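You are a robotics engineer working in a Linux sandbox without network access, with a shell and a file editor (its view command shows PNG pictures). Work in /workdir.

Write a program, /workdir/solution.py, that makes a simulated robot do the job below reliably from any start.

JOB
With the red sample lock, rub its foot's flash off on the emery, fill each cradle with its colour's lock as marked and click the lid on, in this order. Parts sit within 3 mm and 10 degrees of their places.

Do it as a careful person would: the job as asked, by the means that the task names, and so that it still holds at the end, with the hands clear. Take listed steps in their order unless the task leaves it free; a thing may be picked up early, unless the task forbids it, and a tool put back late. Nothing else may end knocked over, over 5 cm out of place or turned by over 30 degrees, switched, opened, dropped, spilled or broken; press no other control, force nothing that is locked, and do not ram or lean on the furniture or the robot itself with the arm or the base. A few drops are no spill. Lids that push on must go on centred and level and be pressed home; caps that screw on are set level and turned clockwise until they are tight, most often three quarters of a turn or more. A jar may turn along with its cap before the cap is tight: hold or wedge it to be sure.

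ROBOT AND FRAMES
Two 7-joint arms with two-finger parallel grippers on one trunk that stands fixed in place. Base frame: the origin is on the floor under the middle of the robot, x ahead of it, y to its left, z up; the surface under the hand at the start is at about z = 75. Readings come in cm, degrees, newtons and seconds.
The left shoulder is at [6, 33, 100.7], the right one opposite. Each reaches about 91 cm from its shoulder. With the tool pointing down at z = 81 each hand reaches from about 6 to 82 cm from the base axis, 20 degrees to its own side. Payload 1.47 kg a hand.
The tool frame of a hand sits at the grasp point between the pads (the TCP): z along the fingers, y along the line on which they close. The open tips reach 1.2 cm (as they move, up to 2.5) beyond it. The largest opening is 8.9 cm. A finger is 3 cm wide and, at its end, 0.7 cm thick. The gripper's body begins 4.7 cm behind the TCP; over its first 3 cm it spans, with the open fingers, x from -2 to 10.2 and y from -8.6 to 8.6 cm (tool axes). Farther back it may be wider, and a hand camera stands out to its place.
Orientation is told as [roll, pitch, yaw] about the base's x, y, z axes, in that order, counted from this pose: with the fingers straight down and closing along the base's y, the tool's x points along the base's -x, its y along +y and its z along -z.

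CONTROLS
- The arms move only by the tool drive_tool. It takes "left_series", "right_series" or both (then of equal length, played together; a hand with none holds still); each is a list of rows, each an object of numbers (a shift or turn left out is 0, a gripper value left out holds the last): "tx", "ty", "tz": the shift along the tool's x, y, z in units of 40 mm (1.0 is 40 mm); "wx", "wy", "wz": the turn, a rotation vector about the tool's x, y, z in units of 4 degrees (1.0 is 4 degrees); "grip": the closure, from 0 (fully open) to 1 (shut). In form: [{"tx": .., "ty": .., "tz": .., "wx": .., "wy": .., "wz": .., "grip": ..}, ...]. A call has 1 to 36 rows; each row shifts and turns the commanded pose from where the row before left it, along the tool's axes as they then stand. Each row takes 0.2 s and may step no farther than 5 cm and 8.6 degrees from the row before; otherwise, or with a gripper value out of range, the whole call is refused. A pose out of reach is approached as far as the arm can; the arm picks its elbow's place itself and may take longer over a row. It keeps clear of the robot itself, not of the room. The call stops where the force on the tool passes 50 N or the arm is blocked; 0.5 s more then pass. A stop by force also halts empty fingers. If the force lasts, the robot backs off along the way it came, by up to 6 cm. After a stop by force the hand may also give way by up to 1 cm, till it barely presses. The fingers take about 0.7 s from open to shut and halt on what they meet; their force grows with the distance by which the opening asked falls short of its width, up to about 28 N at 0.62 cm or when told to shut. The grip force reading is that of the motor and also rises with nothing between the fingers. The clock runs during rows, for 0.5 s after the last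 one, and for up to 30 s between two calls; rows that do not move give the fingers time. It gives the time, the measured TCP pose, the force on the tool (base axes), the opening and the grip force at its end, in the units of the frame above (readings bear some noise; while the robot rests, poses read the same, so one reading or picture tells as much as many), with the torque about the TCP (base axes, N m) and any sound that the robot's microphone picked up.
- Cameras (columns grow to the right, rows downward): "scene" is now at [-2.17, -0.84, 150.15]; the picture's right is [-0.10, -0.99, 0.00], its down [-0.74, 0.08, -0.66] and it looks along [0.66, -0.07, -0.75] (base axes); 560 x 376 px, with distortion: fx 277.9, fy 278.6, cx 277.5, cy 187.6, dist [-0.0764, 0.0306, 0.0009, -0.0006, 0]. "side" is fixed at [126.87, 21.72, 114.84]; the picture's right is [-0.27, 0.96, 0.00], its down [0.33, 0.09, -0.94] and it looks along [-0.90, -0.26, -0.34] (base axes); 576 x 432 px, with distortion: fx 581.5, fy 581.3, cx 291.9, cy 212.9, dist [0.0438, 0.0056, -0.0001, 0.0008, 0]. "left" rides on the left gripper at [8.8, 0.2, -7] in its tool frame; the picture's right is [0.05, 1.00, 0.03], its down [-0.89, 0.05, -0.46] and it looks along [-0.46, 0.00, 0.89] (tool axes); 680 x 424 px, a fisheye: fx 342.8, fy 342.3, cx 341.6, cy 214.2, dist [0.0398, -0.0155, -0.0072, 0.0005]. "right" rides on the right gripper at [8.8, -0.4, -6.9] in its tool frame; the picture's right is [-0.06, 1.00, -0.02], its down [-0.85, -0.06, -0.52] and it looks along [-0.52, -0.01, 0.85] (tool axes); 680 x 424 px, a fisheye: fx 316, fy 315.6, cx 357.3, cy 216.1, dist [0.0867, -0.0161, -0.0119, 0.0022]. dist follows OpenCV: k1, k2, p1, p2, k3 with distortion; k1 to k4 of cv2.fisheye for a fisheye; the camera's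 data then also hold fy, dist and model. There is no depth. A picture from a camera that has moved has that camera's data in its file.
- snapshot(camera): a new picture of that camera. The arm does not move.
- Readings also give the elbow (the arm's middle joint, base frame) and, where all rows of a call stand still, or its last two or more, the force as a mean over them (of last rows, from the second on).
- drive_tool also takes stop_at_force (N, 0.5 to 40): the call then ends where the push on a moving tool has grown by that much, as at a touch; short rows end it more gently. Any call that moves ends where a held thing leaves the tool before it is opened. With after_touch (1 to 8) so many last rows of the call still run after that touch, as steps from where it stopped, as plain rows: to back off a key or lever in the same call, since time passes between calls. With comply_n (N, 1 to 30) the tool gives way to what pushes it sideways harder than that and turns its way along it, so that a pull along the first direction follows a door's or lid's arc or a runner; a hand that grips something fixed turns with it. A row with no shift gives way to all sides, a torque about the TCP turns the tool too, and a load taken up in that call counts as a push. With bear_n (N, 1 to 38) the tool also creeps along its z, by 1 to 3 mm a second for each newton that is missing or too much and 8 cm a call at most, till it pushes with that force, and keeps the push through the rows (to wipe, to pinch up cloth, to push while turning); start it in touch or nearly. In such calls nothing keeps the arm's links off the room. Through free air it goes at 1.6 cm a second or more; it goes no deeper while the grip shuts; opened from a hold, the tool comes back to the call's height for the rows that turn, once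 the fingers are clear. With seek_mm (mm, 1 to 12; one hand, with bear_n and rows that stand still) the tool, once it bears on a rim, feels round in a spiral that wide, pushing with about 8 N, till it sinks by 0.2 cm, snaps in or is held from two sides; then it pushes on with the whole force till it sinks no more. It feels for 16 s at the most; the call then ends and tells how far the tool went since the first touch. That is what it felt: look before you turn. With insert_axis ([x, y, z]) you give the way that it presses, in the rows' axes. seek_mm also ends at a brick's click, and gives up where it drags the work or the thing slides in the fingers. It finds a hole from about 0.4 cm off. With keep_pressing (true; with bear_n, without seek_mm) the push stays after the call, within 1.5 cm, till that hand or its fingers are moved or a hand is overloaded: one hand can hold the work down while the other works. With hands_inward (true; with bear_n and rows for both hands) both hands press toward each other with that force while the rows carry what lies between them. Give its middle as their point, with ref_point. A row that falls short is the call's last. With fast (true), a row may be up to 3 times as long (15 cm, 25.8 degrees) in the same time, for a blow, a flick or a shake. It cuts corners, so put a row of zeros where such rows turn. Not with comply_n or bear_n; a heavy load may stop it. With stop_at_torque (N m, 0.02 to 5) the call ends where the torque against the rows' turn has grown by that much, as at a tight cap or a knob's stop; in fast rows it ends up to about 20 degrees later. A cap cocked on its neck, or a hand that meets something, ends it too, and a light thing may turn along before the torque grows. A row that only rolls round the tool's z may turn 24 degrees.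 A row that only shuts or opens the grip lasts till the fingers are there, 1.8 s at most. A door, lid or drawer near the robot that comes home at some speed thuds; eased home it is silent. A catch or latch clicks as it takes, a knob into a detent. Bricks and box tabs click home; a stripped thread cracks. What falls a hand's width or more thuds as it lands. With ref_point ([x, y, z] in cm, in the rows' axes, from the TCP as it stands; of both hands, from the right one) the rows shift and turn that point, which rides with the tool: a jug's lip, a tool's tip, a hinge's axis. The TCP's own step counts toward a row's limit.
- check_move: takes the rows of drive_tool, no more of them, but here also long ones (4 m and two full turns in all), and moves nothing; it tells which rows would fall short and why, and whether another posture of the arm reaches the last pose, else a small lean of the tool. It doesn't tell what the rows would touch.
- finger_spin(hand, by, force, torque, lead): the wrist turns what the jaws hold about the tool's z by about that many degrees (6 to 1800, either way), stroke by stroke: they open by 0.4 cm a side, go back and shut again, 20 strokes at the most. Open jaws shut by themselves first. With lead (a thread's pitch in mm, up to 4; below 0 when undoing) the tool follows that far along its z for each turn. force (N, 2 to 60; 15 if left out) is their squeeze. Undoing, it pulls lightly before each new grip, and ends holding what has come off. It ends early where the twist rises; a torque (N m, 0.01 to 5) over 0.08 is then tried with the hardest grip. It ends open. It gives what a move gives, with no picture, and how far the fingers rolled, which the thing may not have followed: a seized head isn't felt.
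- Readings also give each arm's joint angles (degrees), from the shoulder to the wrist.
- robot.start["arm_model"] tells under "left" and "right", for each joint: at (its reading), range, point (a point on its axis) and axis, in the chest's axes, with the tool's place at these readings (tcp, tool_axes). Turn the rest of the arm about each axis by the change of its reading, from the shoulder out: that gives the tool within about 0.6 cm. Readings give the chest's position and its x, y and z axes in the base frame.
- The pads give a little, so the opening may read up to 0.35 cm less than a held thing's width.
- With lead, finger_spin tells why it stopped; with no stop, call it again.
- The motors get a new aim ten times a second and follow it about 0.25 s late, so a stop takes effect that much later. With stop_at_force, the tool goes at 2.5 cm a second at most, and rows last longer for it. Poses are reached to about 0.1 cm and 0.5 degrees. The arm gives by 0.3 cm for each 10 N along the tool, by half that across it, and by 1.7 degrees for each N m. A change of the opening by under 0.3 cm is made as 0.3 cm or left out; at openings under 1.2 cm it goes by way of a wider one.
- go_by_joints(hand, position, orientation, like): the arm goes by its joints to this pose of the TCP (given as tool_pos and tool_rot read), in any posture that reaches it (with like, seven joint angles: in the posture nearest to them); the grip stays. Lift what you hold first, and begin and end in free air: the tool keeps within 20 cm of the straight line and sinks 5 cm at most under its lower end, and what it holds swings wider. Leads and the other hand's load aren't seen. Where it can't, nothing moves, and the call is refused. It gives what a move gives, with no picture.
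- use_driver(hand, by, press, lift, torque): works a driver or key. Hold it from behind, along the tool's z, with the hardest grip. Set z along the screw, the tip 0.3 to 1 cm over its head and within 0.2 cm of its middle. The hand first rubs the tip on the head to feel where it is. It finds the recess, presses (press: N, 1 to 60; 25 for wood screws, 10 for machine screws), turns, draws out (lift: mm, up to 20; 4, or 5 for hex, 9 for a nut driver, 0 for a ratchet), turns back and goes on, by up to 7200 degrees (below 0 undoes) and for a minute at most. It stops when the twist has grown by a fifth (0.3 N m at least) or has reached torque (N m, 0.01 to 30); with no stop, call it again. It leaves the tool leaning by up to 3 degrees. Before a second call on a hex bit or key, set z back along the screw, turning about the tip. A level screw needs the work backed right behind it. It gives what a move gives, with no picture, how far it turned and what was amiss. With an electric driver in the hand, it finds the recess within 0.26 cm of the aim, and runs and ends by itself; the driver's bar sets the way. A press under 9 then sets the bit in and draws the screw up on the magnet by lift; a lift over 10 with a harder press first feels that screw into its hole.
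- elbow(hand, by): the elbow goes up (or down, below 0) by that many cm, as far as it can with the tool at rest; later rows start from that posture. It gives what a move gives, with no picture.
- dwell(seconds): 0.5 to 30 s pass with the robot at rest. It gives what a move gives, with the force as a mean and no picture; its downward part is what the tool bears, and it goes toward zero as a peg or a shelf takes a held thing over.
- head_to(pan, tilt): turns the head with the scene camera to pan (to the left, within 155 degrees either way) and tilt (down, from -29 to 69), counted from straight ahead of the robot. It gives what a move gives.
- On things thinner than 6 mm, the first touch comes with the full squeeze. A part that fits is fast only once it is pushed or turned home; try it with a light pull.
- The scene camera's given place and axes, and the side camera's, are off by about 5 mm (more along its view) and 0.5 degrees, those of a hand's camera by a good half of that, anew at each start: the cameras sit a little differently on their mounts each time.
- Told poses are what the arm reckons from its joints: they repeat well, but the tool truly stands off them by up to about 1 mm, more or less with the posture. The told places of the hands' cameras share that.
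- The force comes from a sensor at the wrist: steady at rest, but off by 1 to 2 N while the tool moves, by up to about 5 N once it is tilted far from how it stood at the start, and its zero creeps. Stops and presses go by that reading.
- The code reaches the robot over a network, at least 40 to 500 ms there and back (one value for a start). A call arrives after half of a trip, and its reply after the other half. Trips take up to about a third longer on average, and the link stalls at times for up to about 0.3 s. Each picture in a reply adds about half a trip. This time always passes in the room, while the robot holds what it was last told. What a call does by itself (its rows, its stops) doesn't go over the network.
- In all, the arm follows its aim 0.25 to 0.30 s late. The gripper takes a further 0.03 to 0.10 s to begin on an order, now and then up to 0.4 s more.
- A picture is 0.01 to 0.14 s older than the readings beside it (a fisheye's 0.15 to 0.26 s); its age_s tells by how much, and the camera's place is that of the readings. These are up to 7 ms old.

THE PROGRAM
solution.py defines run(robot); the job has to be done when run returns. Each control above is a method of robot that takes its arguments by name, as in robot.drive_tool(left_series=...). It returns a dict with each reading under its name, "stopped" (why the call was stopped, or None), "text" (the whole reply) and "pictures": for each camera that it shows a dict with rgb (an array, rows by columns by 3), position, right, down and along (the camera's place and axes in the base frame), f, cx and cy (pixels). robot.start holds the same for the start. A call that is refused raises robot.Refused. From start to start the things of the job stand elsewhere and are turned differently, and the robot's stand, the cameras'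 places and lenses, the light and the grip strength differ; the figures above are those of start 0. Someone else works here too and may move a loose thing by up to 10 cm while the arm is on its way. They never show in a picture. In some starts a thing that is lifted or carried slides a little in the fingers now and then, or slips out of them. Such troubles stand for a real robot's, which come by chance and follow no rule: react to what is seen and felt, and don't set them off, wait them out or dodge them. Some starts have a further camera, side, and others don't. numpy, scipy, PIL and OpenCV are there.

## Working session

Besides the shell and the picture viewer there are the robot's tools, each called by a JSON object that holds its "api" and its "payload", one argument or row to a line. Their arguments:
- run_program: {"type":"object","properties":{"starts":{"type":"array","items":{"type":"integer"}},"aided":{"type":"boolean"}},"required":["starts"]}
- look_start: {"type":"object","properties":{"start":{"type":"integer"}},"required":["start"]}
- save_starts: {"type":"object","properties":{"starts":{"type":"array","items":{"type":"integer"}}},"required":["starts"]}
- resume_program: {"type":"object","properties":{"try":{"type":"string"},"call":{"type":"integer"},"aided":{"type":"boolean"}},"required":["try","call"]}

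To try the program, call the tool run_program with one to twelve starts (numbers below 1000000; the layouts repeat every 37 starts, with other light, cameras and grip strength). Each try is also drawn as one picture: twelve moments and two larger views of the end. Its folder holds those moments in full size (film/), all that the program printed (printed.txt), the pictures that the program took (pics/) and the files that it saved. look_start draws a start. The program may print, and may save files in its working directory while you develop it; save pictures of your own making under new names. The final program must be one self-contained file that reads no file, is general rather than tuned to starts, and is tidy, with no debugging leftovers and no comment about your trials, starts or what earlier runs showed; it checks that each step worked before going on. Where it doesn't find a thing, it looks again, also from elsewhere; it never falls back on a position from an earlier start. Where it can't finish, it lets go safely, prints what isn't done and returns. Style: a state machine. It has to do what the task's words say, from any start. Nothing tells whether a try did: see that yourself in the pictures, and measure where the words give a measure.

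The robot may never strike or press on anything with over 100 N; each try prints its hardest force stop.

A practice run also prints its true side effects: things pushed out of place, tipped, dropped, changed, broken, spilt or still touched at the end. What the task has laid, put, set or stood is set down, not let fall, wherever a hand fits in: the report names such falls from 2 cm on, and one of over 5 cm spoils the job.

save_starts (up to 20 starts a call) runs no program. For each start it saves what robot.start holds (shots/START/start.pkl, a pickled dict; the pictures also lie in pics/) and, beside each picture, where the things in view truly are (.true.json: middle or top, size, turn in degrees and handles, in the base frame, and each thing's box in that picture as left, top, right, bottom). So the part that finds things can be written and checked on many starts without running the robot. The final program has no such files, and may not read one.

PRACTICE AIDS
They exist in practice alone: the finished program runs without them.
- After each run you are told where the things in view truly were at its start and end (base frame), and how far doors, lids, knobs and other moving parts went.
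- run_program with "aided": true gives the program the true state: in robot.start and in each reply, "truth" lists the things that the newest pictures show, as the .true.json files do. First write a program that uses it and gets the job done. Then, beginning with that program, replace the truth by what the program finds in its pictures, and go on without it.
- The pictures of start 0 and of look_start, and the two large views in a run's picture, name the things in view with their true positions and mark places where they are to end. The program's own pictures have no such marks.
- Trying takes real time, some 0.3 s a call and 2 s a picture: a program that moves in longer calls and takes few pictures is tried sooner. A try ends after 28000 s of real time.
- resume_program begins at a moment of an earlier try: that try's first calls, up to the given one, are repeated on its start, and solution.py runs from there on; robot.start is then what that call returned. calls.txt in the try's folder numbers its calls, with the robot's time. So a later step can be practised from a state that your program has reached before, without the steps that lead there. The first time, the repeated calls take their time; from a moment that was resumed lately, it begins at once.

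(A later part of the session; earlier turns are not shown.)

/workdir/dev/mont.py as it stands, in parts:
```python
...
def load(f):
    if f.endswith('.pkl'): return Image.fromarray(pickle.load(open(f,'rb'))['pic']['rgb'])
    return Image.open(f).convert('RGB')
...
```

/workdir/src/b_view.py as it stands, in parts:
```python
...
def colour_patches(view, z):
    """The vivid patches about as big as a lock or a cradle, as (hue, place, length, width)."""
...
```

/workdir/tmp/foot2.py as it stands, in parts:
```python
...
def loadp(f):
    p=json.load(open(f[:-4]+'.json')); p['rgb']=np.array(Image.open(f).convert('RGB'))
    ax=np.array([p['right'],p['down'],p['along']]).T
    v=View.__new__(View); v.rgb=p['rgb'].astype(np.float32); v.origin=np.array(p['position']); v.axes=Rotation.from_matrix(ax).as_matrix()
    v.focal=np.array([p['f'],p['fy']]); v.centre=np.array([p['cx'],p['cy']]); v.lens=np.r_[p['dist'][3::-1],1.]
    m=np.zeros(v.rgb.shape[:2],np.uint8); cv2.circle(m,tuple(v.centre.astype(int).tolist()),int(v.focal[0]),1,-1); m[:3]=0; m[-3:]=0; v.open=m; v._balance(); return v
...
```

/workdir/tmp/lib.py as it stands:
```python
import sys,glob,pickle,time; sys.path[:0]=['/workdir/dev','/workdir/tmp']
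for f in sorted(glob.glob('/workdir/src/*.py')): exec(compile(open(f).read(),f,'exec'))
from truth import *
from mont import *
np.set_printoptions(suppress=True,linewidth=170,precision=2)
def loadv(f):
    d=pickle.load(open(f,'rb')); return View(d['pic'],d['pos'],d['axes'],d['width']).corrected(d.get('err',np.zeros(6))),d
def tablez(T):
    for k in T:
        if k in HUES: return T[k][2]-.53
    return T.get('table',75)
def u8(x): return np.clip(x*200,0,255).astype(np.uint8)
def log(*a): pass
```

{"api": "run_program", "payload": {
  "starts": [199,222,225,228,231,234,236,240,243,247,250,255]
}}

```text
start 199: the program ran to its end; ended at 1076 s after 434 calls; force stops 0; side effects: none; picture: runs/060_start199/film.png
truly, at the start (base frame, cm): sample lock middle [70.2, 6.5, 76.4], turned -53.0 degrees; sample lock middle [64.8, -4.7, 76.4], turned -122.0 degrees; sample lock middle [56.8, -10.9, 76.4], turned 117.0 degrees; sample lock middle [68.1, 0.7, 76.4], turned -168.0 degrees; sample lock middle [60.0, -7.0, 76.4], turned -40.0 degrees; case lid middle [53.2, -33.4, 77.2], turned 72.0 degrees; yellow lock button middle [55.8, -11.5, 76.4], slid to -0.0 (shut 0.0, open 0.4); orange lock button middle [60.8, -6.1, 76.4], slid to -0.0 (shut 0.0, open 0.4); purple lock button middle [68.3, -0.4, 76.4], slid to -0.0 (shut 0.0, open 0.4); red lock button middle [71.1, 7.2, 76.4], slid to -0.0 (shut 0.0, open 0.4); green lock button middle [65.7, -5.4, 76.4], slid to -0.0 (shut 0.0, open 0.4); sample plinth middle [70.2, -13.4, 76.8], turned -146.0 degrees; mug middle [48.6, -54.3, 80.4], turned -149.0 degrees; cord lock button middle [74.0, -28.8, 76.4], slid to -0.0 (shut 0.0, open 0.4); lid middle [56.6, -60.6, 96.8], turned 64.0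 degrees; bowl middle [64.6, -48.3, 78.2], turned 88.0 degrees
truly, at the end (base frame, cm): sample lock middle [70.8, -14.2, 77.8], turned 39.0 degrees; sample lock middle [75.4, -11.0, 77.8], turned 34.0 degrees; sample lock middle [73.1, -12.6, 77.8], turned 34.0 degrees; sample lock middle [68.5, -15.8, 77.8], turned 34.0 degrees; sample lock middle [66.1, -17.3, 77.8], turned 34.0 degrees; case lid middle [70.2, -13.4, 77.5], turned -146.0 degrees; lid middle [56.6, -60.6, 96.8], turned 64.0 degrees; mug middle [48.6, -54.3, 80.4], turned -149.0 degrees; water bottle middle [56.6, -60.6, 86.5], turned 64.0 degrees; bowl middle [64.6, -48.3, 78.2], turned 88.0 degrees
truly, parts that move: yellow lock button slides from 0 (shut) to 4 (open) mm: -0 at the start, -0 to -0 on the way, -0 at the end; orange lock button slides from 0 (shut) to 4 (open) mm: -0 at the start, -0 to -0 on the way, -0 at the end; purple lock button slides from 0 (shut) to 4 (open) mm: -0 at the start, -0 to -0 on the way, -0 at the end; red lock button slides from 0 (shut) to 4 (open) mm: -0 at the start, -0 to -0 on the way, -0 at the end; green lock button slides from 0 (shut) to 4 (open) mm: -0 at the start, -0 to -0 on the way, -0 at the end; cord lock button slides from 0 (shut) to 4 (open) mm: -0 at the start, -0 to -0 on the way, -0 at the end

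start 222: the program ran to its end; ended at 1225 s after 558 calls; force stops 0; side effects: none; picture: runs/060_start222/film.png
truly, at the start (base frame, cm): sample lock middle [72.7, 15.4, 75.5], turned -62.0 degrees; sample lock middle [63.9, -7.4, 75.5], turned -120.0 degrees; sample lock middle [67.3, 3.6, 75.5], turned -180.0 degrees; sample lock middle [70.9, 7.5, 75.5], turned -125.0 degrees; sample lock middle [61.3, 1.8, 75.5], turned -38.0 degrees; case lid middle [53.4, -16.0, 76.3], turned -88.0 degrees; mug middle [55.4, -37.9, 79.7], turned -157.0 degrees; lid middle [64.7, -48.6, 96.0], turned 83.0 degrees; water bottle middle [64.7, -48.6, 85.6], turned 83.0 degrees; bowl middle [71.8, -38.8, 77.1], turned 60.0 degrees; green lock button middle [64.9, -8.0, 75.5], slid to -0.0 (shut 0.0, open 0.4); cord lock middle [81.7, -33.1, 75.5], turned 141.0 degrees; orange lock button middle [62.0, 2.7, 75.5], slid to -0.0 (shut 0.0, open 0.4); cord lock middle [81.8, -17.2, 75.5], turned -1.0 degrees; red lock button middle [73.7, 15.9, 75.5], slid to -0.0 (shut 0.0, open 0.4); yellow lock button middle [67.3, 2.4, 75.5], slid to -0.0 (shut 0.0, open 0.4)
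truly, at the end (base frame, cm): sample lock middle [76.5, -3.1, 76.9], turned 54.0 degrees; sample lock middle [79.9, 1.4, 76.9], turned 54.0 degrees; sample lock middle [78.3, -0.8, 76.9], turned 54.0 degrees; sample lock middle [74.9, -5.4, 76.9], turned 54.0 degrees; sample lock middle [73.4, -7.7, 76.9], turned 55.0 degrees; case lid middle [75.9, -2.6, 76.6], turned 54.0 degrees; lid middle [64.7, -48.6, 96.0], turned 83.0 degrees; mug middle [55.4, -37.9, 79.7], turned -157.0 degrees; water bottle middle [64.7, -48.6, 85.6], turned 83.0 degrees
truly, parts that move: green lock button slides from 0 (shut) to 4 (open) mm: -0 at the start, -0 to -0 on the way, -0 at the end; orange lock button slides from 0 (shut) to 4 (open) mm: -0 at the start, -0 to -0 on the way, -0 at the end; red lock button slides from 0 (shut) to 4 (open) mm: -0 at the start, -0 to -0 on the way, -0 at the end; yellow lock button slides from 0 (shut) to 4 (open) mm: -0 at the start, -0 to -0 on the way, -0 at the end; purple lock button slides from 0 (shut) to 4 (open) mm: -0 at the start, -0 to -0 on the way, -0 at the end; cord lock button slides from 0 (shut) to 4 (open) mm: -0 at the start, -0 to -0 on the way, -0 at the end

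start 225: the program ran to its end; ended at 892 s after 444 calls; force stops 0; side effects: none; picture: runs/060_start225/film.png
truly, at the start (base frame, cm): sample lock middle [68.2, 13.1, 75.4], turned -61.0 degrees; sample lock middle [58.0, -1.5, 75.4], turned -149.0 degrees; sample lock middle [50.9, 2.6, 75.4], turned -178.0 degrees; sample lock middle [52.8, 5.6, 75.4], turned 177.0 degrees; sample lock middle [56.2, 9.3, 75.4], turned -50.0 degrees; case lid middle [44.1, -15.0, 76.2], turned -16.0 degrees; yellow lock button middle [50.9, 1.5, 75.4], slid to -0.0 (shut 0.0, open 0.4); green lock button middle [58.6, -2.5, 75.4], slid to -0.0 (shut 0.0, open 0.4); orange lock button middle [57.1, 10.0, 75.4], slid to -0.0 (shut 0.0, open 0.4); purple lock button middle [52.8, 4.5, 75.4], slid to -0.0 (shut 0.0, open 0.4); mug middle [49.2, -39.2, 79.5], turned 152.0 degrees; sample plinth middle [65.9, -1.4, 75.8], turned -110.0 degrees; lid middle [59.5, -48.4, 95.9], turned 70.0 degrees; red lock button middle [69.2, 13.7, 75.4], slid to -0.0 (shut 0.0, open 0.4); bowl middle [64.8, -37.0, 77.0], turned 21.0 degrees; cord lock button middle [73.3, -15.0, 75.4], slid to -0.0 (shut 0.0, open 0.4)
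truly, at the end (base frame, cm): sample lock middle [66.8, -1.7, 76.9], turned 69.0 degrees; sample lock middle [68.8, 3.6, 76.9], turned 70.0 degrees; sample lock middle [67.9, 1.0, 76.9], turned 70.0 degrees; sample lock middle [65.8, -4.3, 76.9], turned 70.0 degrees; sample lock middle [64.8, -6.9, 76.9], turned 70.0 degrees; case lid middle [66.0, -1.4, 76.6], turned 69.0 degrees; lid middle [59.5, -48.4, 95.9], turned 70.0 degrees; mug middle [49.2, -39.2, 79.5], turned 152.0 degrees; water bottle middle [59.5, -48.4, 85.5], turned 70.0 degrees
truly, parts that move: yellow lock button slides from 0 (shut) to 4 (open) mm: -0 at the start, -0 to -0 on the way, -0 at the end; green lock button slides from 0 (shut) to 4 (open) mm: -0 at the start, -0 to -0 on the way, -0 at the end; orange lock button slides from 0 (shut) to 4 (open) mm: -0 at the start, -0 to -0 on the way, -0 at the end; purple lock button slides from 0 (shut) to 4 (open) mm: -0 at the start, -0 to -0 on the way, -0 at the end; red lock button slides from 0 (shut) to 4 (open) mm: -0 at the start, -0 to -0 on the way, -0 at the end; cord lock button slides from 0 (shut) to 4 (open) mm: -0 at the start, -0 to -0 on the way, -0 at the end

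start 228: the program ran to its end; ended at 833 s after 422 calls; force stops 0; side effects: none; picture: runs/060_start228/film.png
truly, at the start (base frame, cm): sample lock middle [38.0, 37.8, 74.9], turned -43.0 degrees; sample lock middle [43.6, 24.7, 74.9], turned -56.0 degrees; sample lock middle [35.6, 18.7, 74.9], turned -161.0 degrees; sample lock middle [38.5, 30.3, 74.9], turned -121.0 degrees; sample lock middle [54.9, 18.0, 74.9], turned 39.0 degrees; case lid middle [52.6, 5.6, 75.7], turned 49.0 degrees; red lock button middle [38.8, 38.6, 74.9], slid to -0.0 (shut 0.0, open 0.4); lid middle [73.3, -11.9, 95.4], turned 104.0 degrees; mug middle [59.7, -12.3, 79.3], turned -130.0 degrees; purple lock button middle [39.5, 29.7, 74.9], slid to -0.0 (shut 0.0, open 0.4); emery pad middle [54.3, 51.9, 75.1], turned -102.0 degrees; yellow lock button middle [36.0, 17.6, 74.9], slid to -0.0 (shut 0.0, open 0.4); orange lock button middle [54.1, 18.9, 74.9], slid to -0.0 (shut 0.0, open 0.4); bowl middle [70.7, 2.4, 76.8], turned 56.0 degrees; water bottle middle [73.3, -11.9, 85.0], turned 104.0 degrees; green lock button middle [44.6, 25.3, 74.9], slid to -0.0 (shut 0.0, open 0.4)
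truly, at the end (base frame, cm): sample lock middle [54.5, 31.6, 76.4], turned 109.0 degrees; sample lock middle [52.6, 36.9, 76.4], turned 109.0 degrees; sample lock middle [53.5, 34.3, 76.3], turned 110.0 degrees; sample lock middle [55.6, 28.9, 76.4], turned 110.0 degrees; sample lock middle [56.5, 26.3, 76.4], turned 110.0 degrees; case lid middle [53.7, 31.3, 76.1], turned -70.0 degrees; green lock button middle [51.5, 36.5, 76.4], slid to -0.0 (shut 0.0, open 0.4); yellow lock button middle [52.4, 34.0, 76.3], slid to -0.0 (shut 0.0, open 0.4); emery pad middle [54.3, 51.9, 75.1], turned -102.0 degrees; red lock button middle [53.4, 31.2, 76.4], slid to -0.0 (shut 0.0, open 0.4); sample plinth middle [53.7, 31.3, 75.3], turned -70.0 degrees; purple lock button middle [54.5, 28.6, 76.4], slid to -0.0 (shut 0.0, open 0.4); orange lock button middle [55.4, 26.0, 76.4], slid to -0.0 (shut 0.0, open 0.4)
truly, parts that move: red lock button slides from 0 (shut) to 4 (open) mm: -0 at the start, -0 to -0 on the way, -0 at the end; purple lock button slides from 0 (shut) to 4 (open) mm: -0 at the start, -0 to -0 on the way, -0 at the end; yellow lock button slides from 0 (shut) to 4 (open) mm: -0 at the start, -0 to -0 on the way, -0 at the end; orange lock button slides from 0 (shut) to 4 (open) mm: -0 at the start, -0 to -0 on the way, -0 at the end; green lock button slides from 0 (shut) to 4 (open) mm: -0 at the start, -0 to -0 on the way, -0 at the end; cord lock button slides from 0 (shut) to 4 (open) mm: -0 at the start, -0 to -0 on the way, -0 at the end

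start 231: the program ran to its end; ended at 1031 s after 479 calls; force stops 0; side effects: none; picture: runs/060_start231/film.png
truly, at the start (base frame, cm): sample lock middle [57.2, 46.5, 76.3], turned -70.0 degrees; sample lock middle [51.0, 26.1, 76.3], turned -53.0 degrees; sample lock middle [47.6, 32.0, 76.3], turned -162.0 degrees; sample lock middle [62.0, 46.4, 76.3], turned -95.0 degrees; sample lock middle [49.8, 40.2, 76.3], turned -29.0 degrees; case lid middle [43.9, 13.0, 77.1], turned -133.0 degrees; lid middle [75.9, -8.7, 96.8], turned 80.0 degrees; orange lock button middle [50.3, 41.2, 76.3], slid to -0.0 (shut 0.0, open 0.4); yellow lock button middle [48.0, 30.9, 76.3], slid to -0.0 (shut 0.0, open 0.4); mug middle [61.9, -9.2, 80.2], turned 176.0 degrees; green lock button middle [51.9, 26.8, 76.3], slid to -0.0 (shut 0.0, open 0.4); sample plinth middle [57.6, 34.6, 76.7], turned -83.0 degrees; red lock button middle [58.2, 46.9, 76.3], slid to -0.0 (shut 0.0, open 0.4); emery pad middle [55.1, 55.5, 76.5], turned -66.0 degrees; water bottle middle [75.9, -8.7, 86.4], turned 80.0 degrees; bowl middle [73.1, 5.7, 77.9], turned 68.0 degrees
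truly, at the end (base frame, cm): sample lock middle [58.6, 34.8, 77.8], turned 97.0 degrees; sample lock middle [58.0, 40.3, 77.8], turned 101.0 degrees; sample lock middle [58.3, 37.5, 77.8], turned 98.0 degrees; sample lock middle [58.9, 31.9, 77.8], turned 97.0 degrees; sample lock middle [59.3, 29.2, 77.8], turned 96.0 degrees; case lid middle [57.7, 34.6, 77.5], turned 97.0 degrees; green lock button middle [56.9, 40.1, 77.8], slid to -0.0 (shut 0.0, open 0.4); yellow lock button middle [57.2, 37.3, 77.8], slid to -0.0 (shut 0.0, open 0.4); emery pad middle [55.1, 55.5, 76.5], turned -66.0 degrees; red lock button middle [57.5, 34.6, 77.8], slid to -0.0 (shut 0.0, open 0.4); purple lock button middle [57.8, 31.8, 77.8], slid to -0.0 (shut 0.0, open 0.4); sample plinth middle [57.7, 34.6, 76.7], turned -83.0 degrees; orange lock button middle [58.2, 29.0, 77.8], slid to -0.0 (shut 0.0, open 0.4)
truly, parts that move: orange lock button slides from 0 (shut) to 4 (open) mm: -0 at the start, -0 to -0 on the way, -0 at the end; yellow lock button slides from 0 (shut) to 4 (open) mm: -0 at the start, -0 to -0 on the way, -0 at the end; green lock button slides from 0 (shut) to 4 (open) mm: -0 at the start, -0 to -0 on the way, -0 at the end; red lock button slides from 0 (shut) to 4 (open) mm: -0 at the start, -0 to -0 on the way, -0 at the end; purple lock button slides from 0 (shut) to 4 (open) mm: -0 at the start, -0 to -0 on the way, -0 at the end; cord lock button slides from 0 (shut) to 4 (open) mm: -0 at the start, -0 to -0 on the way, -0 at the end

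start 234: the program ran to its end; ended at 764 s after 402 calls; force stops 0; side effects: none; picture: runs/060_start234/film.png
truly, at the start (base frame, cm): sample lock middle [60.0, 10.6, 74.9], turned -73.0 degrees; sample lock middle [57.1, 6.3, 74.9], turned -114.0 degrees; sample lock middle [59.0, 2.3, 74.9], turned 138.0 degrees; sample lock middle [64.6, 3.9, 74.9], turned -179.0 degrees; sample lock middle [74.0, 9.9, 74.9], turned -15.0 degrees; case lid middle [48.8, -9.6, 75.7], turned 140.0 degrees; yellow lock button middle [58.3, 1.5, 74.9], slid to -0.0 (shut 0.0, open 0.4); mug middle [42.5, -37.7, 79.4], turned 159.0 degrees; green lock button middle [58.1, 5.9, 74.9], slid to -0.0 (shut 0.0, open 0.4); purple lock button middle [64.6, 2.8, 74.9], slid to -0.0 (shut 0.0, open 0.4); sample plinth middle [67.9, -2.0, 75.3], turned -128.0 degrees; bowl middle [62.1, -35.1, 76.7], turned 23.0 degrees; lid middle [54.7, -49.3, 95.4], turned 51.0 degrees; cord lock button middle [72.4, -17.2, 74.9], slid to -0.0 (shut 0.0, open 0.4); red lock button middle [61.1, 10.9, 74.9], slid to -0.0 (shut 0.0, open 0.4); cord lock middle [73.6, -17.3, 74.9], turned -5.0 degrees
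truly, at the end (base frame, cm): sample lock middle [68.7, -2.7, 76.3], turned 52.0 degrees; sample lock middle [72.1, 1.7, 76.3], turned 53.0 degrees; sample lock middle [70.4, -0.4, 76.3], turned 52.0 degrees; sample lock middle [66.9, -4.8, 76.3], turned 51.0 degrees; sample lock middle [65.2, -7.1, 76.3], turned 52.0 degrees; case lid middle [67.9, -2.0, 76.0], turned -128.0 degrees; lid middle [54.7, -49.3, 95.4], turned 51.0 degrees; mug middle [42.5, -37.7, 79.4], turned 159.0 degrees; water bottle middle [54.7, -49.3, 85.0], turned 51.0 degrees
truly, parts that move: yellow lock button slides from 0 (shut) to 4 (open) mm: -0 at the start, -0 to -0 on the way, -0 at the end; green lock button slides from 0 (shut) to 4 (open) mm: -0 at the start, -0 to -0 on the way, -0 at the end; purple lock button slides from 0 (shut) to 4 (open) mm: -0 at the start, -0 to -0 on the way, -0 at the end; cord lock button slides from 0 (shut) to 4 (open) mm: -0 at the start, -0 to -0 on the way, -0 at the end; red lock button slides from 0 (shut) to 4 (open) mm: -0 at the start, -0 to -0 on the way, -0 at the end; orange lock button slides from 0 (shut) to 4 (open) mm: -0 at the start, -0 to -0 on the way, -0 at the end

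start 236: the program ran to its end; ended at 1534 s after 606 calls; force stops 0; side effects: none; picture: runs/060_start236/film.png
truly, at the start (base frame, cm): sample lock middle [70.2, 6.5, 76.4], turned -53.0 degrees; sample lock middle [64.8, -4.7, 76.4], turned -122.0 degrees; sample lock middle [56.8, -10.9, 76.4], turned 117.0 degrees; sample lock middle [68.1, 0.7, 76.4], turned -168.0 degrees; sample lock middle [60.0, -7.0, 76.4], turned -40.0 degrees; case lid middle [53.2, -33.4, 77.2], turned 72.0 degrees; red lock button middle [71.1, 7.2, 76.4], slid to -0.0 (shut 0.0, open 0.4); purple lock button middle [68.3, -0.4, 76.4], slid to -0.0 (shut 0.0, open 0.4); yellow lock button middle [55.8, -11.5, 76.4], slid to -0.0 (shut 0.0, open 0.4); green lock button middle [65.7, -5.4, 76.4], slid to -0.0 (shut 0.0, open 0.4); orange lock button middle [60.8, -6.1, 76.4], slid to -0.0 (shut 0.0, open 0.4); mug middle [48.6, -54.3, 80.4], turned -149.0 degrees; lid middle [56.6, -60.6, 96.8], turned 64.0 degrees; sample plinth middle [70.2, -13.4, 76.8], turned -146.0 degrees; bowl middle [64.6, -48.3, 78.2], turned 88.0 degrees; emery pad middle [84.1, -4.0, 76.5], turned -121.0 degrees
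truly, at the end (base frame, cm): sample lock middle [70.6, -14.2, 77.8], turned 34.0 degrees; sample lock middle [75.4, -11.0, 77.8], turned 33.0 degrees; sample lock middle [72.9, -12.7, 77.8], turned 34.0 degrees; sample lock middle [68.4, -15.8, 77.8], turned 34.0 degrees; sample lock middle [66.0, -17.3, 77.8], turned 32.0 degrees; case lid middle [70.2, -13.4, 77.5], turned -146.0 degrees; lid middle [56.6, -60.6, 96.8], turned 64.0 degrees; mug middle [48.6, -54.3, 80.4], turned -149.0 degrees; water bottle middle [56.6, -60.6, 86.5], turned 64.0 degrees; bowl middle [64.6, -48.3, 78.2], turned 88.0 degrees
truly, parts that move: red lock button slides from 0 (shut) to 4 (open) mm: -0 at the start, -0 to -0 on the way, -0 at the end; purple lock button slides from 0 (shut) to 4 (open) mm: -0 at the start, -0 to -0 on the way, -0 at the end; yellow lock button slides from 0 (shut) to 4 (open) mm: -0 at the start, -0 to -0 on the way, -0 at the end; green lock button slides from 0 (shut) to 4 (open) mm: -0 at the start, -0 to -0 on the way, -0 at the end; orange lock button slides from 0 (shut) to 4 (open) mm: -0 at the start, -0 to -0 on the way, -0 at the end; cord lock button slides from 0 (shut) to 4 (open) mm: -0 at the start, -0 to -0 on the way, -0 at the end

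start 240: the program ran to its end; ended at 812 s after 387 calls; force stops 0; side effects: none; picture: runs/060_start240/film.png
truly, at the start (base frame, cm): sample lock middle [64.2, 23.1, 76.3], turned -98.0 degrees; sample lock middle [55.5, 7.9, 76.3], turned -144.0 degrees; sample lock middle [50.4, 10.8, 76.3], turned 157.0 degrees; sample lock middle [56.3, 15.7, 76.3], turned -180.0 degrees; sample lock middle [60.3, 10.7, 76.3], turned -67.0 degrees; case lid middle [49.0, -3.2, 77.2], turned -146.0 degrees; green lock button middle [56.2, 7.0, 76.3], slid to -0.0 (shut 0.0, open 0.4); yellow lock button middle [50.0, 9.8, 76.3], slid to -0.0 (shut 0.0, open 0.4); mug middle [43.8, -35.1, 80.9], turned -149.0 degrees; lid middle [53.5, -42.5, 96.8], turned 63.0 degrees; bowl middle [61.2, -31.3, 78.1], turned 29.0 degrees; orange lock button middle [61.3, 11.1, 76.3], slid to -0.0 (shut 0.0, open 0.4); cord lock button middle [71.5, -11.1, 76.3], slid to -0.0 (shut 0.0, open 0.4); sample plinth middle [68.2, 3.8, 76.8], turned -178.0 degrees; purple lock button middle [56.3, 14.6, 76.3], slid to -0.0 (shut 0.0, open 0.4); cord lock middle [72.6, -11.2, 76.3], turned -7.0 degrees
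truly, at the end (base frame, cm): sample lock middle [68.3, 2.9, 77.8], turned 2.0 degrees; sample lock middle [73.9, 3.0, 77.8], turned 2.0 degrees; sample lock middle [71.1, 2.9, 77.8], turned 3.0 degrees; sample lock middle [65.5, 2.6, 77.8], turned 2.0 degrees; sample lock middle [62.7, 2.5, 77.8], turned 2.0 degrees; case lid middle [68.2, 3.7, 77.5], turned 2.0 degrees; lid middle [53.5, -42.5, 96.8], turned 63.0 degrees; mug middle [43.8, -35.1, 80.9], turned -149.0 degrees; water bottle middle [53.5, -42.5, 86.5], turned 63.0 degrees; marker pen middle [62.1, -51.7, 76.7], turned 123.0 degrees; bowl middle [61.2, -31.3, 78.1], turned 29.0 degrees
truly, parts that move: green lock button slides from 0 (shut) to 4 (open) mm: -0 at the start, -0 to -0 on the way, -0 at the end; yellow lock button slides from 0 (shut) to 4 (open) mm: -0 at the start, -0 to -0 on the way, -0 at the end; orange lock button slides from 0 (shut) to 4 (open) mm: -0 at the start, -0 to -0 on the way, -0 at the end; cord lock button slides from 0 (shut) to 4 (open) mm: -0 at the start, -0 to -0 on the way, -0 at the end; purple lock button slides from 0 (shut) to 4 (open) mm: -0 at the start, -0 to -0 on the way, -0 at the end; red lock button slides from 0 (shut) to 4 (open) mm: -0 at the start, -0 to -0 on the way, -0 at the end

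start 243: the program ran to its end; ended at 962 s after 472 calls; force stops 0; side effects: none; picture: runs/060_start243/film.png
truly, at the start (base frame, cm): sample lock middle [31.0, 38.8, 75.9], turned -26.0 degrees; sample lock middle [36.4, 40.0, 75.9], turned -40.0 degrees; sample lock middle [40.3, 23.4, 75.9], turned -172.0 degrees; sample lock middle [34.5, 43.5, 75.9], turned -80.0 degrees; sample lock middle [33.2, 32.2, 75.9], turned 11.0 degrees; case lid middle [45.7, 11.1, 76.7], turned -23.0 degrees; purple lock button middle [35.6, 43.7, 75.9], slid to -0.0 (shut 0.0, open 0.4); green lock button middle [37.1, 40.9, 75.9], slid to -0.0 (shut 0.0, open 0.4); emery pad middle [50.9, 52.0, 76.1], turned -135.0 degrees; sample plinth middle [45.3, 38.4, 76.3], turned -89.0 degrees; red lock button middle [31.5, 39.8, 75.9], slid to -0.0 (shut 0.0, open 0.4); springless cord lock middle [57.8, 45.3, 75.9], turned 67.0 degrees; cord lock button middle [58.3, 46.4, 75.9], slid to -0.0 (shut 0.0, open 0.4); orange lock button middle [33.0, 33.3, 75.9], slid to -0.0 (shut 0.0, open 0.4); cord lock button middle [59.8, 41.9, 75.9], slid to -0.0 (shut 0.0, open 0.4); blocked cord lock middle [60.6, 41.1, 75.9], turned -135.0 degrees
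truly, at the end (base frame, cm): sample lock middle [46.3, 38.4, 77.4], turned 92.0 degrees; sample lock middle [46.1, 44.0, 77.4], turned 91.0 degrees; sample lock middle [46.3, 41.1, 77.4], turned 91.0 degrees; sample lock middle [46.4, 35.5, 77.4], turned 91.0 degrees; sample lock middle [46.3, 32.9, 77.4], turned 91.0 degrees; case lid middle [45.3, 38.4, 77.1], turned 91.0 degrees; green lock button middle [45.0, 44.0, 77.4], slid to -0.0 (shut 0.0, open 0.4); yellow lock button middle [45.1, 41.1, 77.4], slid to -0.0 (shut 0.0, open 0.4); red lock button middle [45.1, 38.3, 77.4], slid to -0.0 (shut 0.0, open 0.4); purple lock button middle [45.3, 35.5, 77.4], slid to -0.0 (shut 0.0, open 0.4); sample plinth middle [45.3, 38.4, 76.3], turned -89.0 degrees; orange lock button middle [45.2, 32.9, 77.4], slid to -0.0 (shut 0.0, open 0.4); emery pad middle [50.9, 52.0, 76.1], turned -135.0 degrees; springless cord lock middle [57.8, 45.3, 75.9], turned 67.0 degrees; cord lock button middle [58.3, 46.4, 75.9], slid to -0.0 (shut 0.0, open 0.4); cord lock button middle [59.8, 41.9, 75.9], slid to -0.0 (shut 0.0, open 0.4)
truly, parts that move: purple lock button slides from 0 (shut) to 4 (open) mm: -0 at the start, -0 to -0 on the way, -0 at the end; green lock button slides from 0 (shut) to 4 (open) mm: -0 at the start, -0 to -0 on the way, -0 at the end; red lock button slides from 0 (shut) to 4 (open) mm: -0 at the start, -0 to -0 on the way, -0 at the end; cord lock button slides from 0 (shut) to 4 (open) mm: -0 at the start, -0 to -0 on the way, -0 at the end; orange lock button slides from 0 (shut) to 4 (open) mm: -0 at the start, -0 to -0 on the way, -0 at the end; yellow lock button slides from 0 (shut) to 4 (open) mm: -0 at the start, -0 to -0 on the way, -0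 at the end

start 247: the program ran to its end; ended at 891 s after 485 calls; force stops 0; side effects: none; picture: runs/060_start247/film.png
truly, at the start (base frame, cm): sample lock middle [70.3, -4.6, 76.0], turned -66.0 degrees; sample lock middle [58.3, -25.0, 76.0], turned -107.0 degrees; sample lock middle [59.0, -11.6, 76.0], turned 116.0 degrees; sample lock middle [58.6, -5.6, 76.0], turned 175.0 degrees; sample lock middle [64.6, -8.9, 76.0], turned -41.0 degrees; case lid middle [50.7, -34.9, 76.9], turned 34.0 degrees; mug middle [45.6, -51.5, 80.4], turned 173.0 degrees; purple lock button middle [58.5, -6.7, 76.0], slid to -0.0 (shut 0.0, open 0.4); lid middle [50.3, -64.9, 96.5], turned 65.0 degrees; green lock button middle [59.4, -25.4, 76.0], slid to -0.0 (shut 0.0, open 0.4); yellow lock button middle [58.0, -12.1, 76.0], slid to -0.0 (shut 0.0, open 0.4); orange lock button middle [65.4, -8.0, 76.0], slid to -0.0 (shut 0.0, open 0.4); red lock button middle [71.3, -4.1, 76.0], slid to -0.0 (shut 0.0, open 0.4); water bottle middle [50.3, -64.9, 86.2], turned 65.0 degrees; bowl middle [60.6, -55.0, 77.7], turned 39.0 degrees; sample plinth middle [68.9, -18.1, 76.5], turned -144.0 degrees
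truly, at the end (base frame, cm): sample lock middle [69.3, -18.9, 77.5], turned 36.0 degrees; sample lock middle [74.0, -15.7, 77.5], turned 36.0 degrees; sample lock middle [71.6, -17.4, 77.5], turned 36.0 degrees; sample lock middle [67.2, -20.5, 77.5], turned 35.0 degrees; sample lock middle [64.8, -22.1, 77.5], turned 35.0 degrees; case lid middle [68.9, -18.2, 77.2], turned 36.0 degrees; lid middle [50.3, -64.9, 96.5], turned 65.0 degrees; mug middle [45.6, -51.5, 80.4], turned 173.0 degrees; water bottle middle [50.3, -64.9, 86.2], turned 65.0 degrees; bowl middle [60.6, -55.0, 77.7], turned 39.0 degrees
truly, parts that move: purple lock button slides from 0 (shut) to 4 (open) mm: -0 at the start, -0 to -0 on the way, -0 at the end; green lock button slides from 0 (shut) to 4 (open) mm: -0 at the start, -0 to -0 on the way, -0 at the end; yellow lock button slides from 0 (shut) to 4 (open) mm: -0 at the start, -0 to -0 on the way, -0 at the end; orange lock button slides from 0 (shut) to 4 (open) mm: -0 at the start, -0 to -0 on the way, -0 at the end; red lock button slides from 0 (shut) to 4 (open) mm: -0 at the start, -0 to -0 on the way, -0 at the end; cord lock button slides from 0 (shut) to 4 (open) mm: -0 at the start, -0 to -0 on the way, -0 at the end

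start 250: the program ran to its end; ended at 915 s after 417 calls; force stops 0; side effects: none; picture: runs/060_start250/film.png
truly, at the start (base frame, cm): sample lock middle [74.3, -2.2, 76.4], turned -105.0 degrees; sample lock middle [54.9, -16.7, 76.4], turned -134.0 degrees; sample lock middle [48.3, -16.6, 76.4], turned 162.0 degrees; sample lock middle [53.7, -8.3, 76.4], turned -153.0 degrees; sample lock middle [64.4, -8.8, 76.4], turned -74.0 degrees; case lid middle [53.6, -29.1, 77.2], turned 145.0 degrees; purple lock button middle [54.2, -9.3, 76.4], slid to -0.0 (shut 0.0, open 0.4); yellow lock button middle [47.9, -17.7, 76.4], slid to -0.0 (shut 0.0, open 0.4); green lock button middle [55.8, -17.5, 76.4], slid to -0.0 (shut 0.0, open 0.4); orange lock button middle [65.5, -8.5, 76.4], slid to -0.0 (shut 0.0, open 0.4); mug middle [43.0, -52.2, 80.4], turned 155.0 degrees; lid middle [53.2, -61.7, 96.8], turned 71.0 degrees; red lock button middle [75.4, -2.5, 76.4], slid to -0.0 (shut 0.0, open 0.4); sample plinth middle [66.5, -15.3, 76.8], turned -177.0 degrees; bowl middle [61.1, -51.3, 78.1], turned 71.0 degrees; water bottle middle [53.2, -61.7, 86.5], turned 71.0 degrees
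truly, at the end (base frame, cm): sample lock middle [66.6, -16.2, 77.8], turned 2.0 degrees; sample lock middle [72.2, -16.0, 77.8], turned 3.0 degrees; sample lock middle [69.4, -16.1, 77.8], turned 3.0 degrees; sample lock middle [63.7, -16.4, 77.8], turned 2.0 degrees; sample lock middle [60.9, -16.5, 77.8], turned 2.0 degrees; case lid middle [66.5, -15.3, 77.5], turned -177.0 degrees; lid middle [53.2, -61.7, 96.8], turned 71.0 degrees; mug middle [43.0, -52.2, 80.4], turned 155.0 degrees; water bottle middle [53.2, -61.7, 86.5], turned 71.0 degrees; bowl middle [61.1, -51.3, 78.1], turned 71.0 degrees
truly, parts that move: purple lock button slides from 0 (shut) to 4 (open) mm: -0 at the start, -0 to -0 on the way, -0 at the end; yellow lock button slides from 0 (shut) to 4 (open) mm: -0 at the start, -0 to -0 on the way, -0 at the end; green lock button slides from 0 (shut) to 4 (open) mm: -0 at the start, -0 to -0 on the way, -0 at the end; orange lock button slides from 0 (shut) to 4 (open) mm: -0 at the start, -0 to -0 on the way, -0 at the end; red lock button slides from 0 (shut) to 4 (open) mm: -0 at the start, -0 to -0 on the way, -0 at the end; cord lock button slides from 0 (shut) to 4 (open) mm: -0 at the start, -0 to -0 on the way, -0 at the end

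start 255: the program ran to its end; ended at 911 s after 487 calls; force stops 0; side effects: none; picture: runs/060_start255/film.png
truly, at the start (base frame, cm): sample lock middle [68.3, 7.8, 75.5], turned -48.0 degrees; sample lock middle [56.3, -3.3, 75.5], turned -92.0 degrees; sample lock middle [54.8, -12.8, 75.5], turned 130.0 degrees; sample lock middle [57.3, 2.4, 75.5], turned -141.0 degrees; sample lock middle [62.7, -2.9, 75.5], turned -64.0 degrees; case lid middle [51.2, -28.5, 76.3], turned -97.0 degrees; yellow lock button middle [53.9, -13.5, 75.5], slid to -0.0 (shut 0.0, open 0.4); mug middle [43.8, -42.7, 79.6], turned -177.0 degrees; green lock button middle [57.4, -3.3, 75.5], slid to -0.0 (shut 0.0, open 0.4); lid middle [52.3, -56.3, 96.0], turned 56.0 degrees; purple lock button middle [58.0, 1.5, 75.5], slid to -0.0 (shut 0.0, open 0.4); sample plinth middle [67.3, -8.9, 75.9], turned -167.0 degrees; bowl middle [61.7, -44.7, 77.3], turned 30.0 degrees; orange lock button middle [63.7, -2.4, 75.5], slid to -0.0 (shut 0.0, open 0.4); cord lock button middle [71.6, -23.5, 75.5], slid to -0.0 (shut 0.0, open 0.4); water bottle middle [52.3, -56.3, 85.6], turned 56.0 degrees
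truly, at the end (base frame, cm): sample lock middle [67.5, -9.8, 76.9], turned 12.0 degrees; sample lock middle [72.9, -8.6, 76.9], turned 12.0 degrees; sample lock middle [70.3, -9.1, 76.9], turned 13.0 degrees; sample lock middle [64.9, -10.4, 76.9], turned 12.0 degrees; sample lock middle [62.1, -11.0, 76.9], turned 14.0 degrees; case lid middle [67.4, -8.9, 76.6], turned 12.0 degrees; lid middle [52.3, -56.3, 96.0], turned 56.0 degrees; mug middle [43.8, -42.7, 79.6], turned -177.0 degrees; water bottle middle [52.3, -56.3, 85.6], turned 56.0 degrees; bowl middle [61.7, -44.7, 77.3], turned 30.0 degrees
truly, parts that move: yellow lock button slides from 0 (shut) to 4 (open) mm: -0 at the start, -0 to -0 on the way, -0 at the end; green lock button slides from 0 (shut) to 4 (open) mm: -0 at the start, -0 to -0 on the way, -0 at the end; purple lock button slides from 0 (shut) to 4 (open) mm: -0 at the start, -0 to -0 on the way, -0 at the end; orange lock button slides from 0 (shut) to 4 (open) mm: -0 at the start, -0 to -0 on the way, -0 at the end; cord lock button slides from 0 (shut) to 4 (open) mm: -0 at the start, -0 to -0 on the way, -0 at the end; red lock button slides from 0 (shut) to 4 (open) mm: -0 at the start, -0 to -0 on the way, -0 at the end
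```

```bash
cd /workdir && for d in runs/060_start*; do echo "== $d: $(cat $d/printed.txt | head -20)"; grep -c -i snap $d/calls.txt; done; cat tmp/foot2.py; ls runs/060_start222 runs/060_start222/film
```

```text
== runs/060_start199: 
57
== runs/060_start222: 
72
== runs/060_start225: 
59
== runs/060_start228: 
54
== runs/060_start231: 
59
== runs/060_start234: 
54
== runs/060_start236: 
76
== runs/060_start240: 
53
== runs/060_start243: 
65
== runs/060_start247: 
67
== runs/060_start250: 
54
== runs/060_start255: 
69
exec(open('/workdir/tmp/lib.py').read())
import json,os
from PIL import Image
def loadp(f):
    p=json.load(open(f[:-4]+'.json')); p['rgb']=np.array(Image.open(f).convert('RGB'))
    ax=np.array([p['right'],p['down'],p['along']]).T
    v=View.__new__(View); v.rgb=p['rgb'].astype(np.float32); v.origin=np.array(p['position']); v.axes=Rotation.from_matrix(ax).as_matrix()
    v.focal=np.array([p['f'],p['fy']]); v.centre=np.array([p['cx'],p['cy']]); v.lens=np.r_[p['dist'][3::-1],1.]
    m=np.zeros(v.rgb.shape[:2],np.uint8); cv2.circle(m,tuple(v.centre.astype(int).tolist()),int(v.focal[0]),1,-1); m[:3]=0; m[-3:]=0; v.open=m; v._balance(); return v
if __name__=='__main__' and len(sys.argv)>2:
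    rows=[]
    for a in sys.argv[2:]:
        s,z=a.split(':'); z=float(z); ims=[]
        for f in sorted(glob.glob('/workdir/runs/%s_start%s/pics/*.png'%(sys.argv[1],s))):
            if not f.endswith(('left.png','right.png')): continue
            p=json.load(open(f[:-4]+'.json'))
            if p['position'][2]-z>14 or p['along'][2]<-.92: continue
            v=loadp(f)
            for hue,pl,l,w in colour_patches(v,z):
                if abs(wrap(hue))>11 or np.linalg.norm((pl[:3]-v.origin)[:2])<5.5 or np.linalg.norm(pl[:3]-v.origin)>19: continue
                try: pl,sup=max((fit_shape(v,lock_shape(MIXES['red']),np.r_[pl[:2],z-.525,heading(pl[:3]-v.origin)+da],(8,5,3,2)) for da in (0,-20,20,180,160,200)),key=lambda r:r[1])
                except Exception: continue
                e=to_local(pl,v.origin)
                if sup<.3 or e[0]>-5 or abs(e[1])>.6*-e[0]: continue
                ys,zs=np.meshgrid(np.arange(-.75,.75,.01),np.arange(1.6,-.15,-.01))
                rgb,_=v.sample(to_world(pl,np.dstack([np.full_like(ys,-1.15),ys,zs])))
                im=u8(rgb*1.2).copy(); cv2.putText(im,'%s #%s %.2f'%(s,os.path.basename(f)[:3],flash_left(v,pl)),(2,172),0,.42,(0,0,255),1); ims.append(im)
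        print(s,len(ims)); ims=ims[-4:]; ims+=[np.zeros((175,150,3),np.uint8)]*(4-len(ims)); rows.append(np.hstack(ims))
    if len(rows)%2: rows.append(rows[0]*0)
    Image.fromarray(np.vstack([np.hstack(rows[i:i+2]) for i in range(0,len(rows),2)])).save('/workdir/tmp/feet.png')
runs/060_start222:
calls.txt
film
film.png
pics
printed.txt
solution.py

runs/060_start222/film:
00_0s.png
01_38s.png
02_76s.png
03_129s.png
04_189s.png
05_278s.png
06_362s.png
07_522s.png
08_727s.png
09_947s.png
10_1050s.png
11_1225s.png
```

```bash
cd /workdir && python3 tmp/foot2.py 060 199:76.4 222:75.5 225:75.4 228:74.9 231:76.3 234:74.9 236:76.4 240:76.3 243:75.9 247:76.0 250:76.4 255:75.5
```

```text
199 5
222 5
225 5
228 3
231 6
234 3
236 7
240 4
243 0
247 6
250 4
255 8
```

View /workdir/tmp/feet.png

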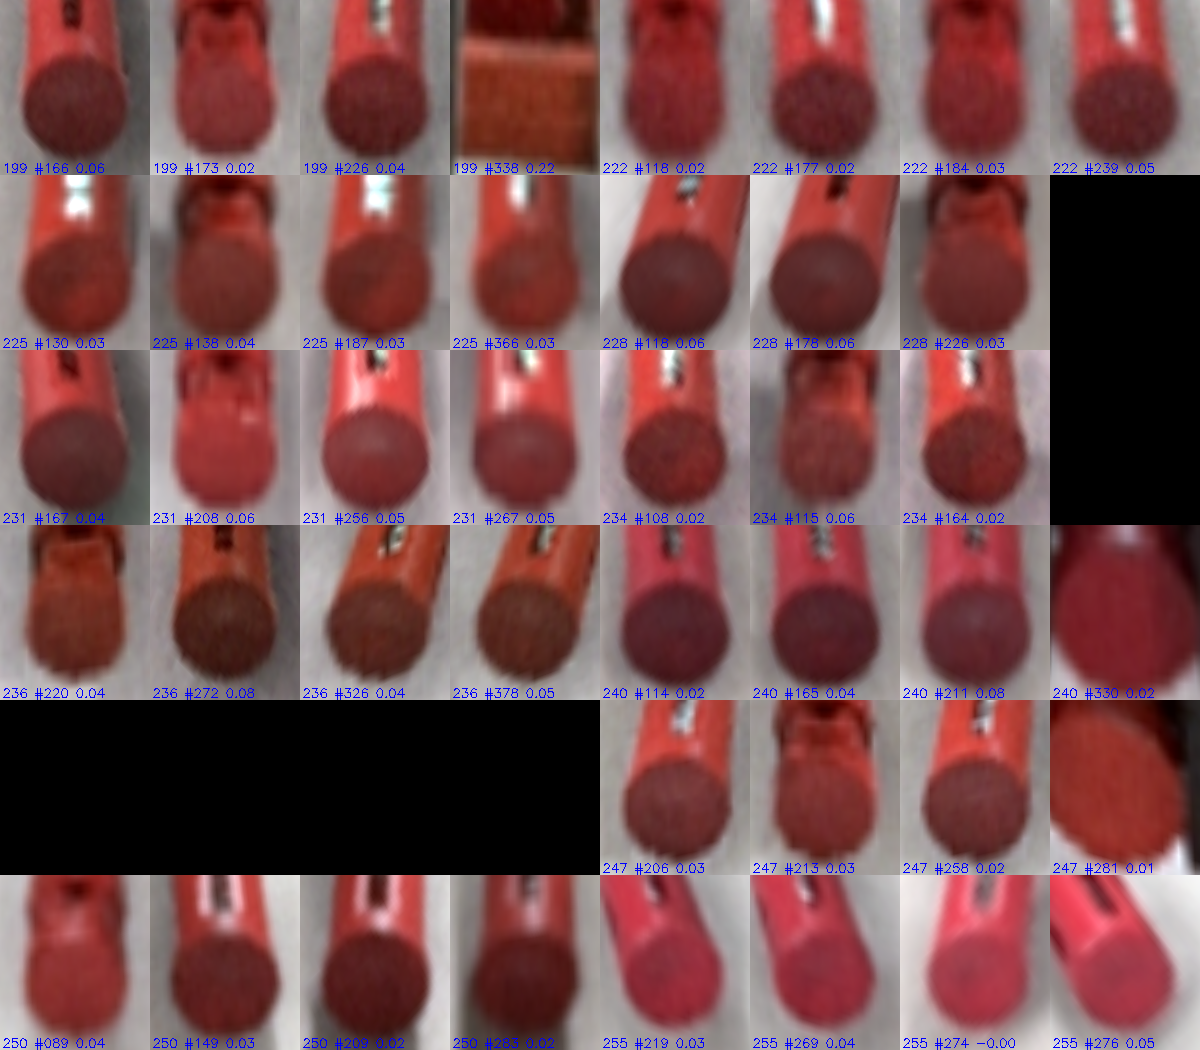

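```bash
cd /workdir && cat > tmp/f243.py <<'EOF'
import sys
a=sys.argv[1:]; sys.argv=sys.argv[:1]
exec(open('/workdir/tmp/foot2.py').read())
z=float(a[1])
for f in sorted(glob.glob('/workdir/runs/%s/pics/*.png'%a[0])):
    if not f.endswith(('left.png','right.png')): continue
    p=json.load(open(f[:-4]+'.json'))
    if p['position'][2]-z>14 or p['along'][2]<-.92: continue
    v=loadp(f)
    print(os.path.basename(f),np.round(p['position'],1),np.round(p['along'],2),[(round(h),np.round(pl[:2],1).tolist()) for h,pl,l,w in colour_patches(v,z)][:6])
EOF
python3 tmp/f243.py 060_start243 75.9 | head -30
```

```text
066_left.png [29.9 41.  88.5] [ 0.42 -0.3  -0.86] [(218, [26.7, 20.0]), (48, [40.3, 23.5]), (24, [33.1, 32.7]), (17, [47.1, 32.5]), (357, [47.1, 38.5]), (2, [31.1, 39.2])]
070_left.png [35.4 49.3 87.5] [-0.3  -0.52 -0.8 ] [(18, [46.6, 31.8]), (21, [33.4, 32.4]), (258, [46.3, 34.6]), (357, [45.9, 37.7]), (3, [31.3, 39.1]), (132, [36.6, 40.2])]
127_left.png [30.1 41.  88.4] [ 0.42 -0.29 -0.86] [(218, [26.8, 19.5]), (47, [40.3, 23.6]), (24, [33.1, 32.7]), (17, [47.1, 32.6]), (357, [47.2, 38.6]), (2, [31.3, 39.6])]
129_left.png [28.2 36.5 88.5] [ 0.42 -0.29 -0.86] [(219, [25.3, 16.1]), (10, [26.2, 17.0]), (48, [40.3, 23.5]), (22, [33.1, 32.6]), (19, [47.1, 33.4]), (256, [47.2, 35.8])]
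133_left.png [30.1 41.4 88.5] [ 0.41 -0.29 -0.86] [(218, [26.7, 20.1]), (48, [40.2, 23.5]), (24, [33.1, 32.7]), (17, [47.0, 32.5]), (257, [45.9, 34.9]), (356, [47.3, 38.8])]
137_left.png [35.6 49.6 87.5] [-0.3  -0.52 -0.8 ] [(17, [46.6, 31.8]), (20, [33.5, 31.8]), (258, [46.4, 34.6]), (357, [46.0, 37.7]), (2, [31.4, 39.4]), (132, [36.5, 40.1])]
188_left.png [30.1 41.5 88.5] [ 0.42 -0.3  -0.86] [(218, [26.7, 20.0]), (47, [40.2, 23.6]), (24, [33.1, 32.8]), (17, [47.0, 32.6]), (258, [45.9, 34.9]), (357, [47.3, 38.8])]
190_left.png [28.3 36.8 88.5] [ 0.42 -0.29 -0.86] [(218, [25.4, 16.4]), (11, [26.3, 17.3]), (48, [40.4, 23.4]), (22, [33.3, 32.7]), (256, [47.5, 35.8]), (357, [47.4, 38.8])]
195_left.png [30.3 41.9 88.4] [ 0.42 -0.3  -0.86] [(48, [40.2, 23.6]), (24, [33.1, 32.7]), (17, [47.2, 32.6]), (256, [46.3, 35.1]), (358, [47.5, 39.0]), (2, [31.3, 39.9])]
228_left.png [47.1 37.2 88.5] [-0.5   0.05 -0.86] [(50, [40.3, 23.1]), (23, [33.3, 31.9]), (20, [45.8, 32.4]), (257, [45.8, 35.4]), (1, [45.7, 38.3]), (134, [36.5, 40.0])]
232_left.png [32.5 34.7 88.5] [ 0.33 -0.39 -0.86] [(47, [40.2, 23.4]), (24, [33.2, 32.6]), (20, [46.9, 32.9]), (256, [46.9, 35.9]), (0, [46.9, 38.9]), (134, [36.6, 40.4])]
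238_left.png [35.6 22.  86.7] [-0.08  0.67 -0.74] [(52, [39.9, 23.8]), (23, [32.9, 32.4]), (20, [46.5, 33.7]), (258, [46.5, 36.7]), (132, [36.3, 40.1]), (258, [35.3, 43.5])]
250_left.png [55.3 33.4 86.6] [-0.68  0.04 -0.73] [(50, [40.4, 23.1]), (22, [38.7, 32.1]), (20, [45.1, 32.6]), (255, [45.1, 35.7]), (0, [45.0, 38.7]), (129, [36.4, 40.0])]
267_left.png [47.1 37.4 88.5] [-0.51  0.05 -0.86] [(50, [40.4, 23.2]), (22, [45.8, 32.4]), (256, [45.8, 35.4]), (1, [45.8, 38.4]), (134, [36.6, 40.0]), (51, [45.7, 41.3])]
270_left.png [34.2 45.7 88.5] [ 0.33 -0.39 -0.86] [(47, [40.3, 23.7]), (19, [47.8, 32.4]), (256, [46.5, 35.1]), (134, [36.6, 40.4]), (50, [46.7, 41.2]), (256, [34.9, 43.7])]
273_left.png [44.9 45.9 86.6] [-0.67 -0.08 -0.74] [(2, [45.0, 37.9]), (132, [36.6, 40.1]), (50, [45.2, 40.7]), (258, [34.8, 43.4]), (129, [44.6, 43.6])]
299_left.png [55.7 26.1 88.5] [-0.17 -0.48 -0.86] [(50, [40.7, 23.1]), (256, [54.3, 24.4])]
304_left.png [54.5 15.  88.4] [ 0.04  0.51 -0.86] [(217, [68.4, 14.8]), (220, [72.3, 20.7]), (51, [40.3, 23.2]), (256, [53.8, 24.5]), (256, [44.2, 37.5])]
316_left.png [54.  36.2 88.5] [-0.51  0.04 -0.86] [(49, [40.4, 23.1]), (22, [45.4, 32.5]), (260, [41.6, 35.3]), (257, [45.3, 35.5]), (1, [45.3, 38.5]), (130, [36.5, 40.0])]
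331_left.png [47.2 37.4 88.4] [-0.51  0.04 -0.86] [(50, [40.4, 23.1]), (22, [45.8, 32.4]), (259, [45.8, 35.3]), (2, [45.8, 38.3]), (134, [36.5, 39.9]), (51, [45.7, 41.3])]
333_left.png [47.8 31.7 88.4] [-0.51  0.04 -0.86] [(226, [41.4, 16.0]), (51, [40.4, 23.1]), (23, [45.8, 32.8]), (258, [45.7, 35.7]), (0, [45.7, 38.7]), (136, [36.6, 40.0])]
335_left.png [36.4 42.4 88.6] [ 0.22 -0.46 -0.86] [(49, [40.4, 23.4]), (15, [48.0, 32.9]), (257, [46.8, 35.4]), (1, [46.6, 38.4]), (134, [36.6, 40.3]), (51, [46.6, 41.3])]
340_left.png [30.7 32.7 88.4] [ 0.36  0.37 -0.86] [(49, [39.9, 24.2]), (20, [46.9, 33.1]), (258, [46.9, 36.0]), (0, [46.8, 39.1]), (132, [36.3, 40.4]), (50, [46.6, 42.0])]
351_left.png [53.8 44.7 88.5] [-0.51  0.04 -0.86] [(21, [45.4, 31.9]), (262, [45.4, 34.8]), (2, [45.3, 37.9]), (49, [45.3, 40.9]), (132, [40.9, 43.5]), (128, [45.2, 43.8])]
368_left.png [47.  37.4 88.5] [-0.5   0.05 -0.86] [(50, [40.4, 23.1]), (21, [45.8, 32.4]), (259, [45.8, 35.3]), (2, [45.8, 38.3]), (50, [45.7, 41.3]), (130, [45.7, 44.2])]
371_left.png [48.1 32.8 88.4] [-0.47 -0.22 -0.86] [(227, [42.6, 15.7]), (51, [40.5, 23.2]), (23, [45.8, 32.8]), (258, [45.8, 35.7]), (0, [45.6, 38.6]), (50, [45.0, 41.5])]
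374_left.png [42.3 24.3 88.5] [-0.29 -0.42 -0.86] [(228, [51.9, 11.7]), (227, [41.7, 15.9]), (54, [40.5, 23.1])]
376_left.png [38.5 32.5 88.5] [ 0.03 -0.51 -0.86] [(52, [40.5, 23.3]), (23, [46.7, 33.0]), (257, [46.2, 35.7])]
385_left.png [54.  41.9 88.4] [-0.51  0.04 -0.86] [(22, [45.4, 32.1]), (260, [45.5, 34.9]), (2, [45.3, 38.0]), (51, [40.6, 40.7]), (49, [45.3, 41.0]), (132, [45.2, 44.0])]
402_left.png [47.  37.4 88.5] [-0.51  0.04 -0.86] [(22, [45.8, 32.4]), (260, [45.8, 35.4]), (2, [45.8, 38.4]), (52, [45.7, 41.3]), (130, [45.7, 44.3])]
```

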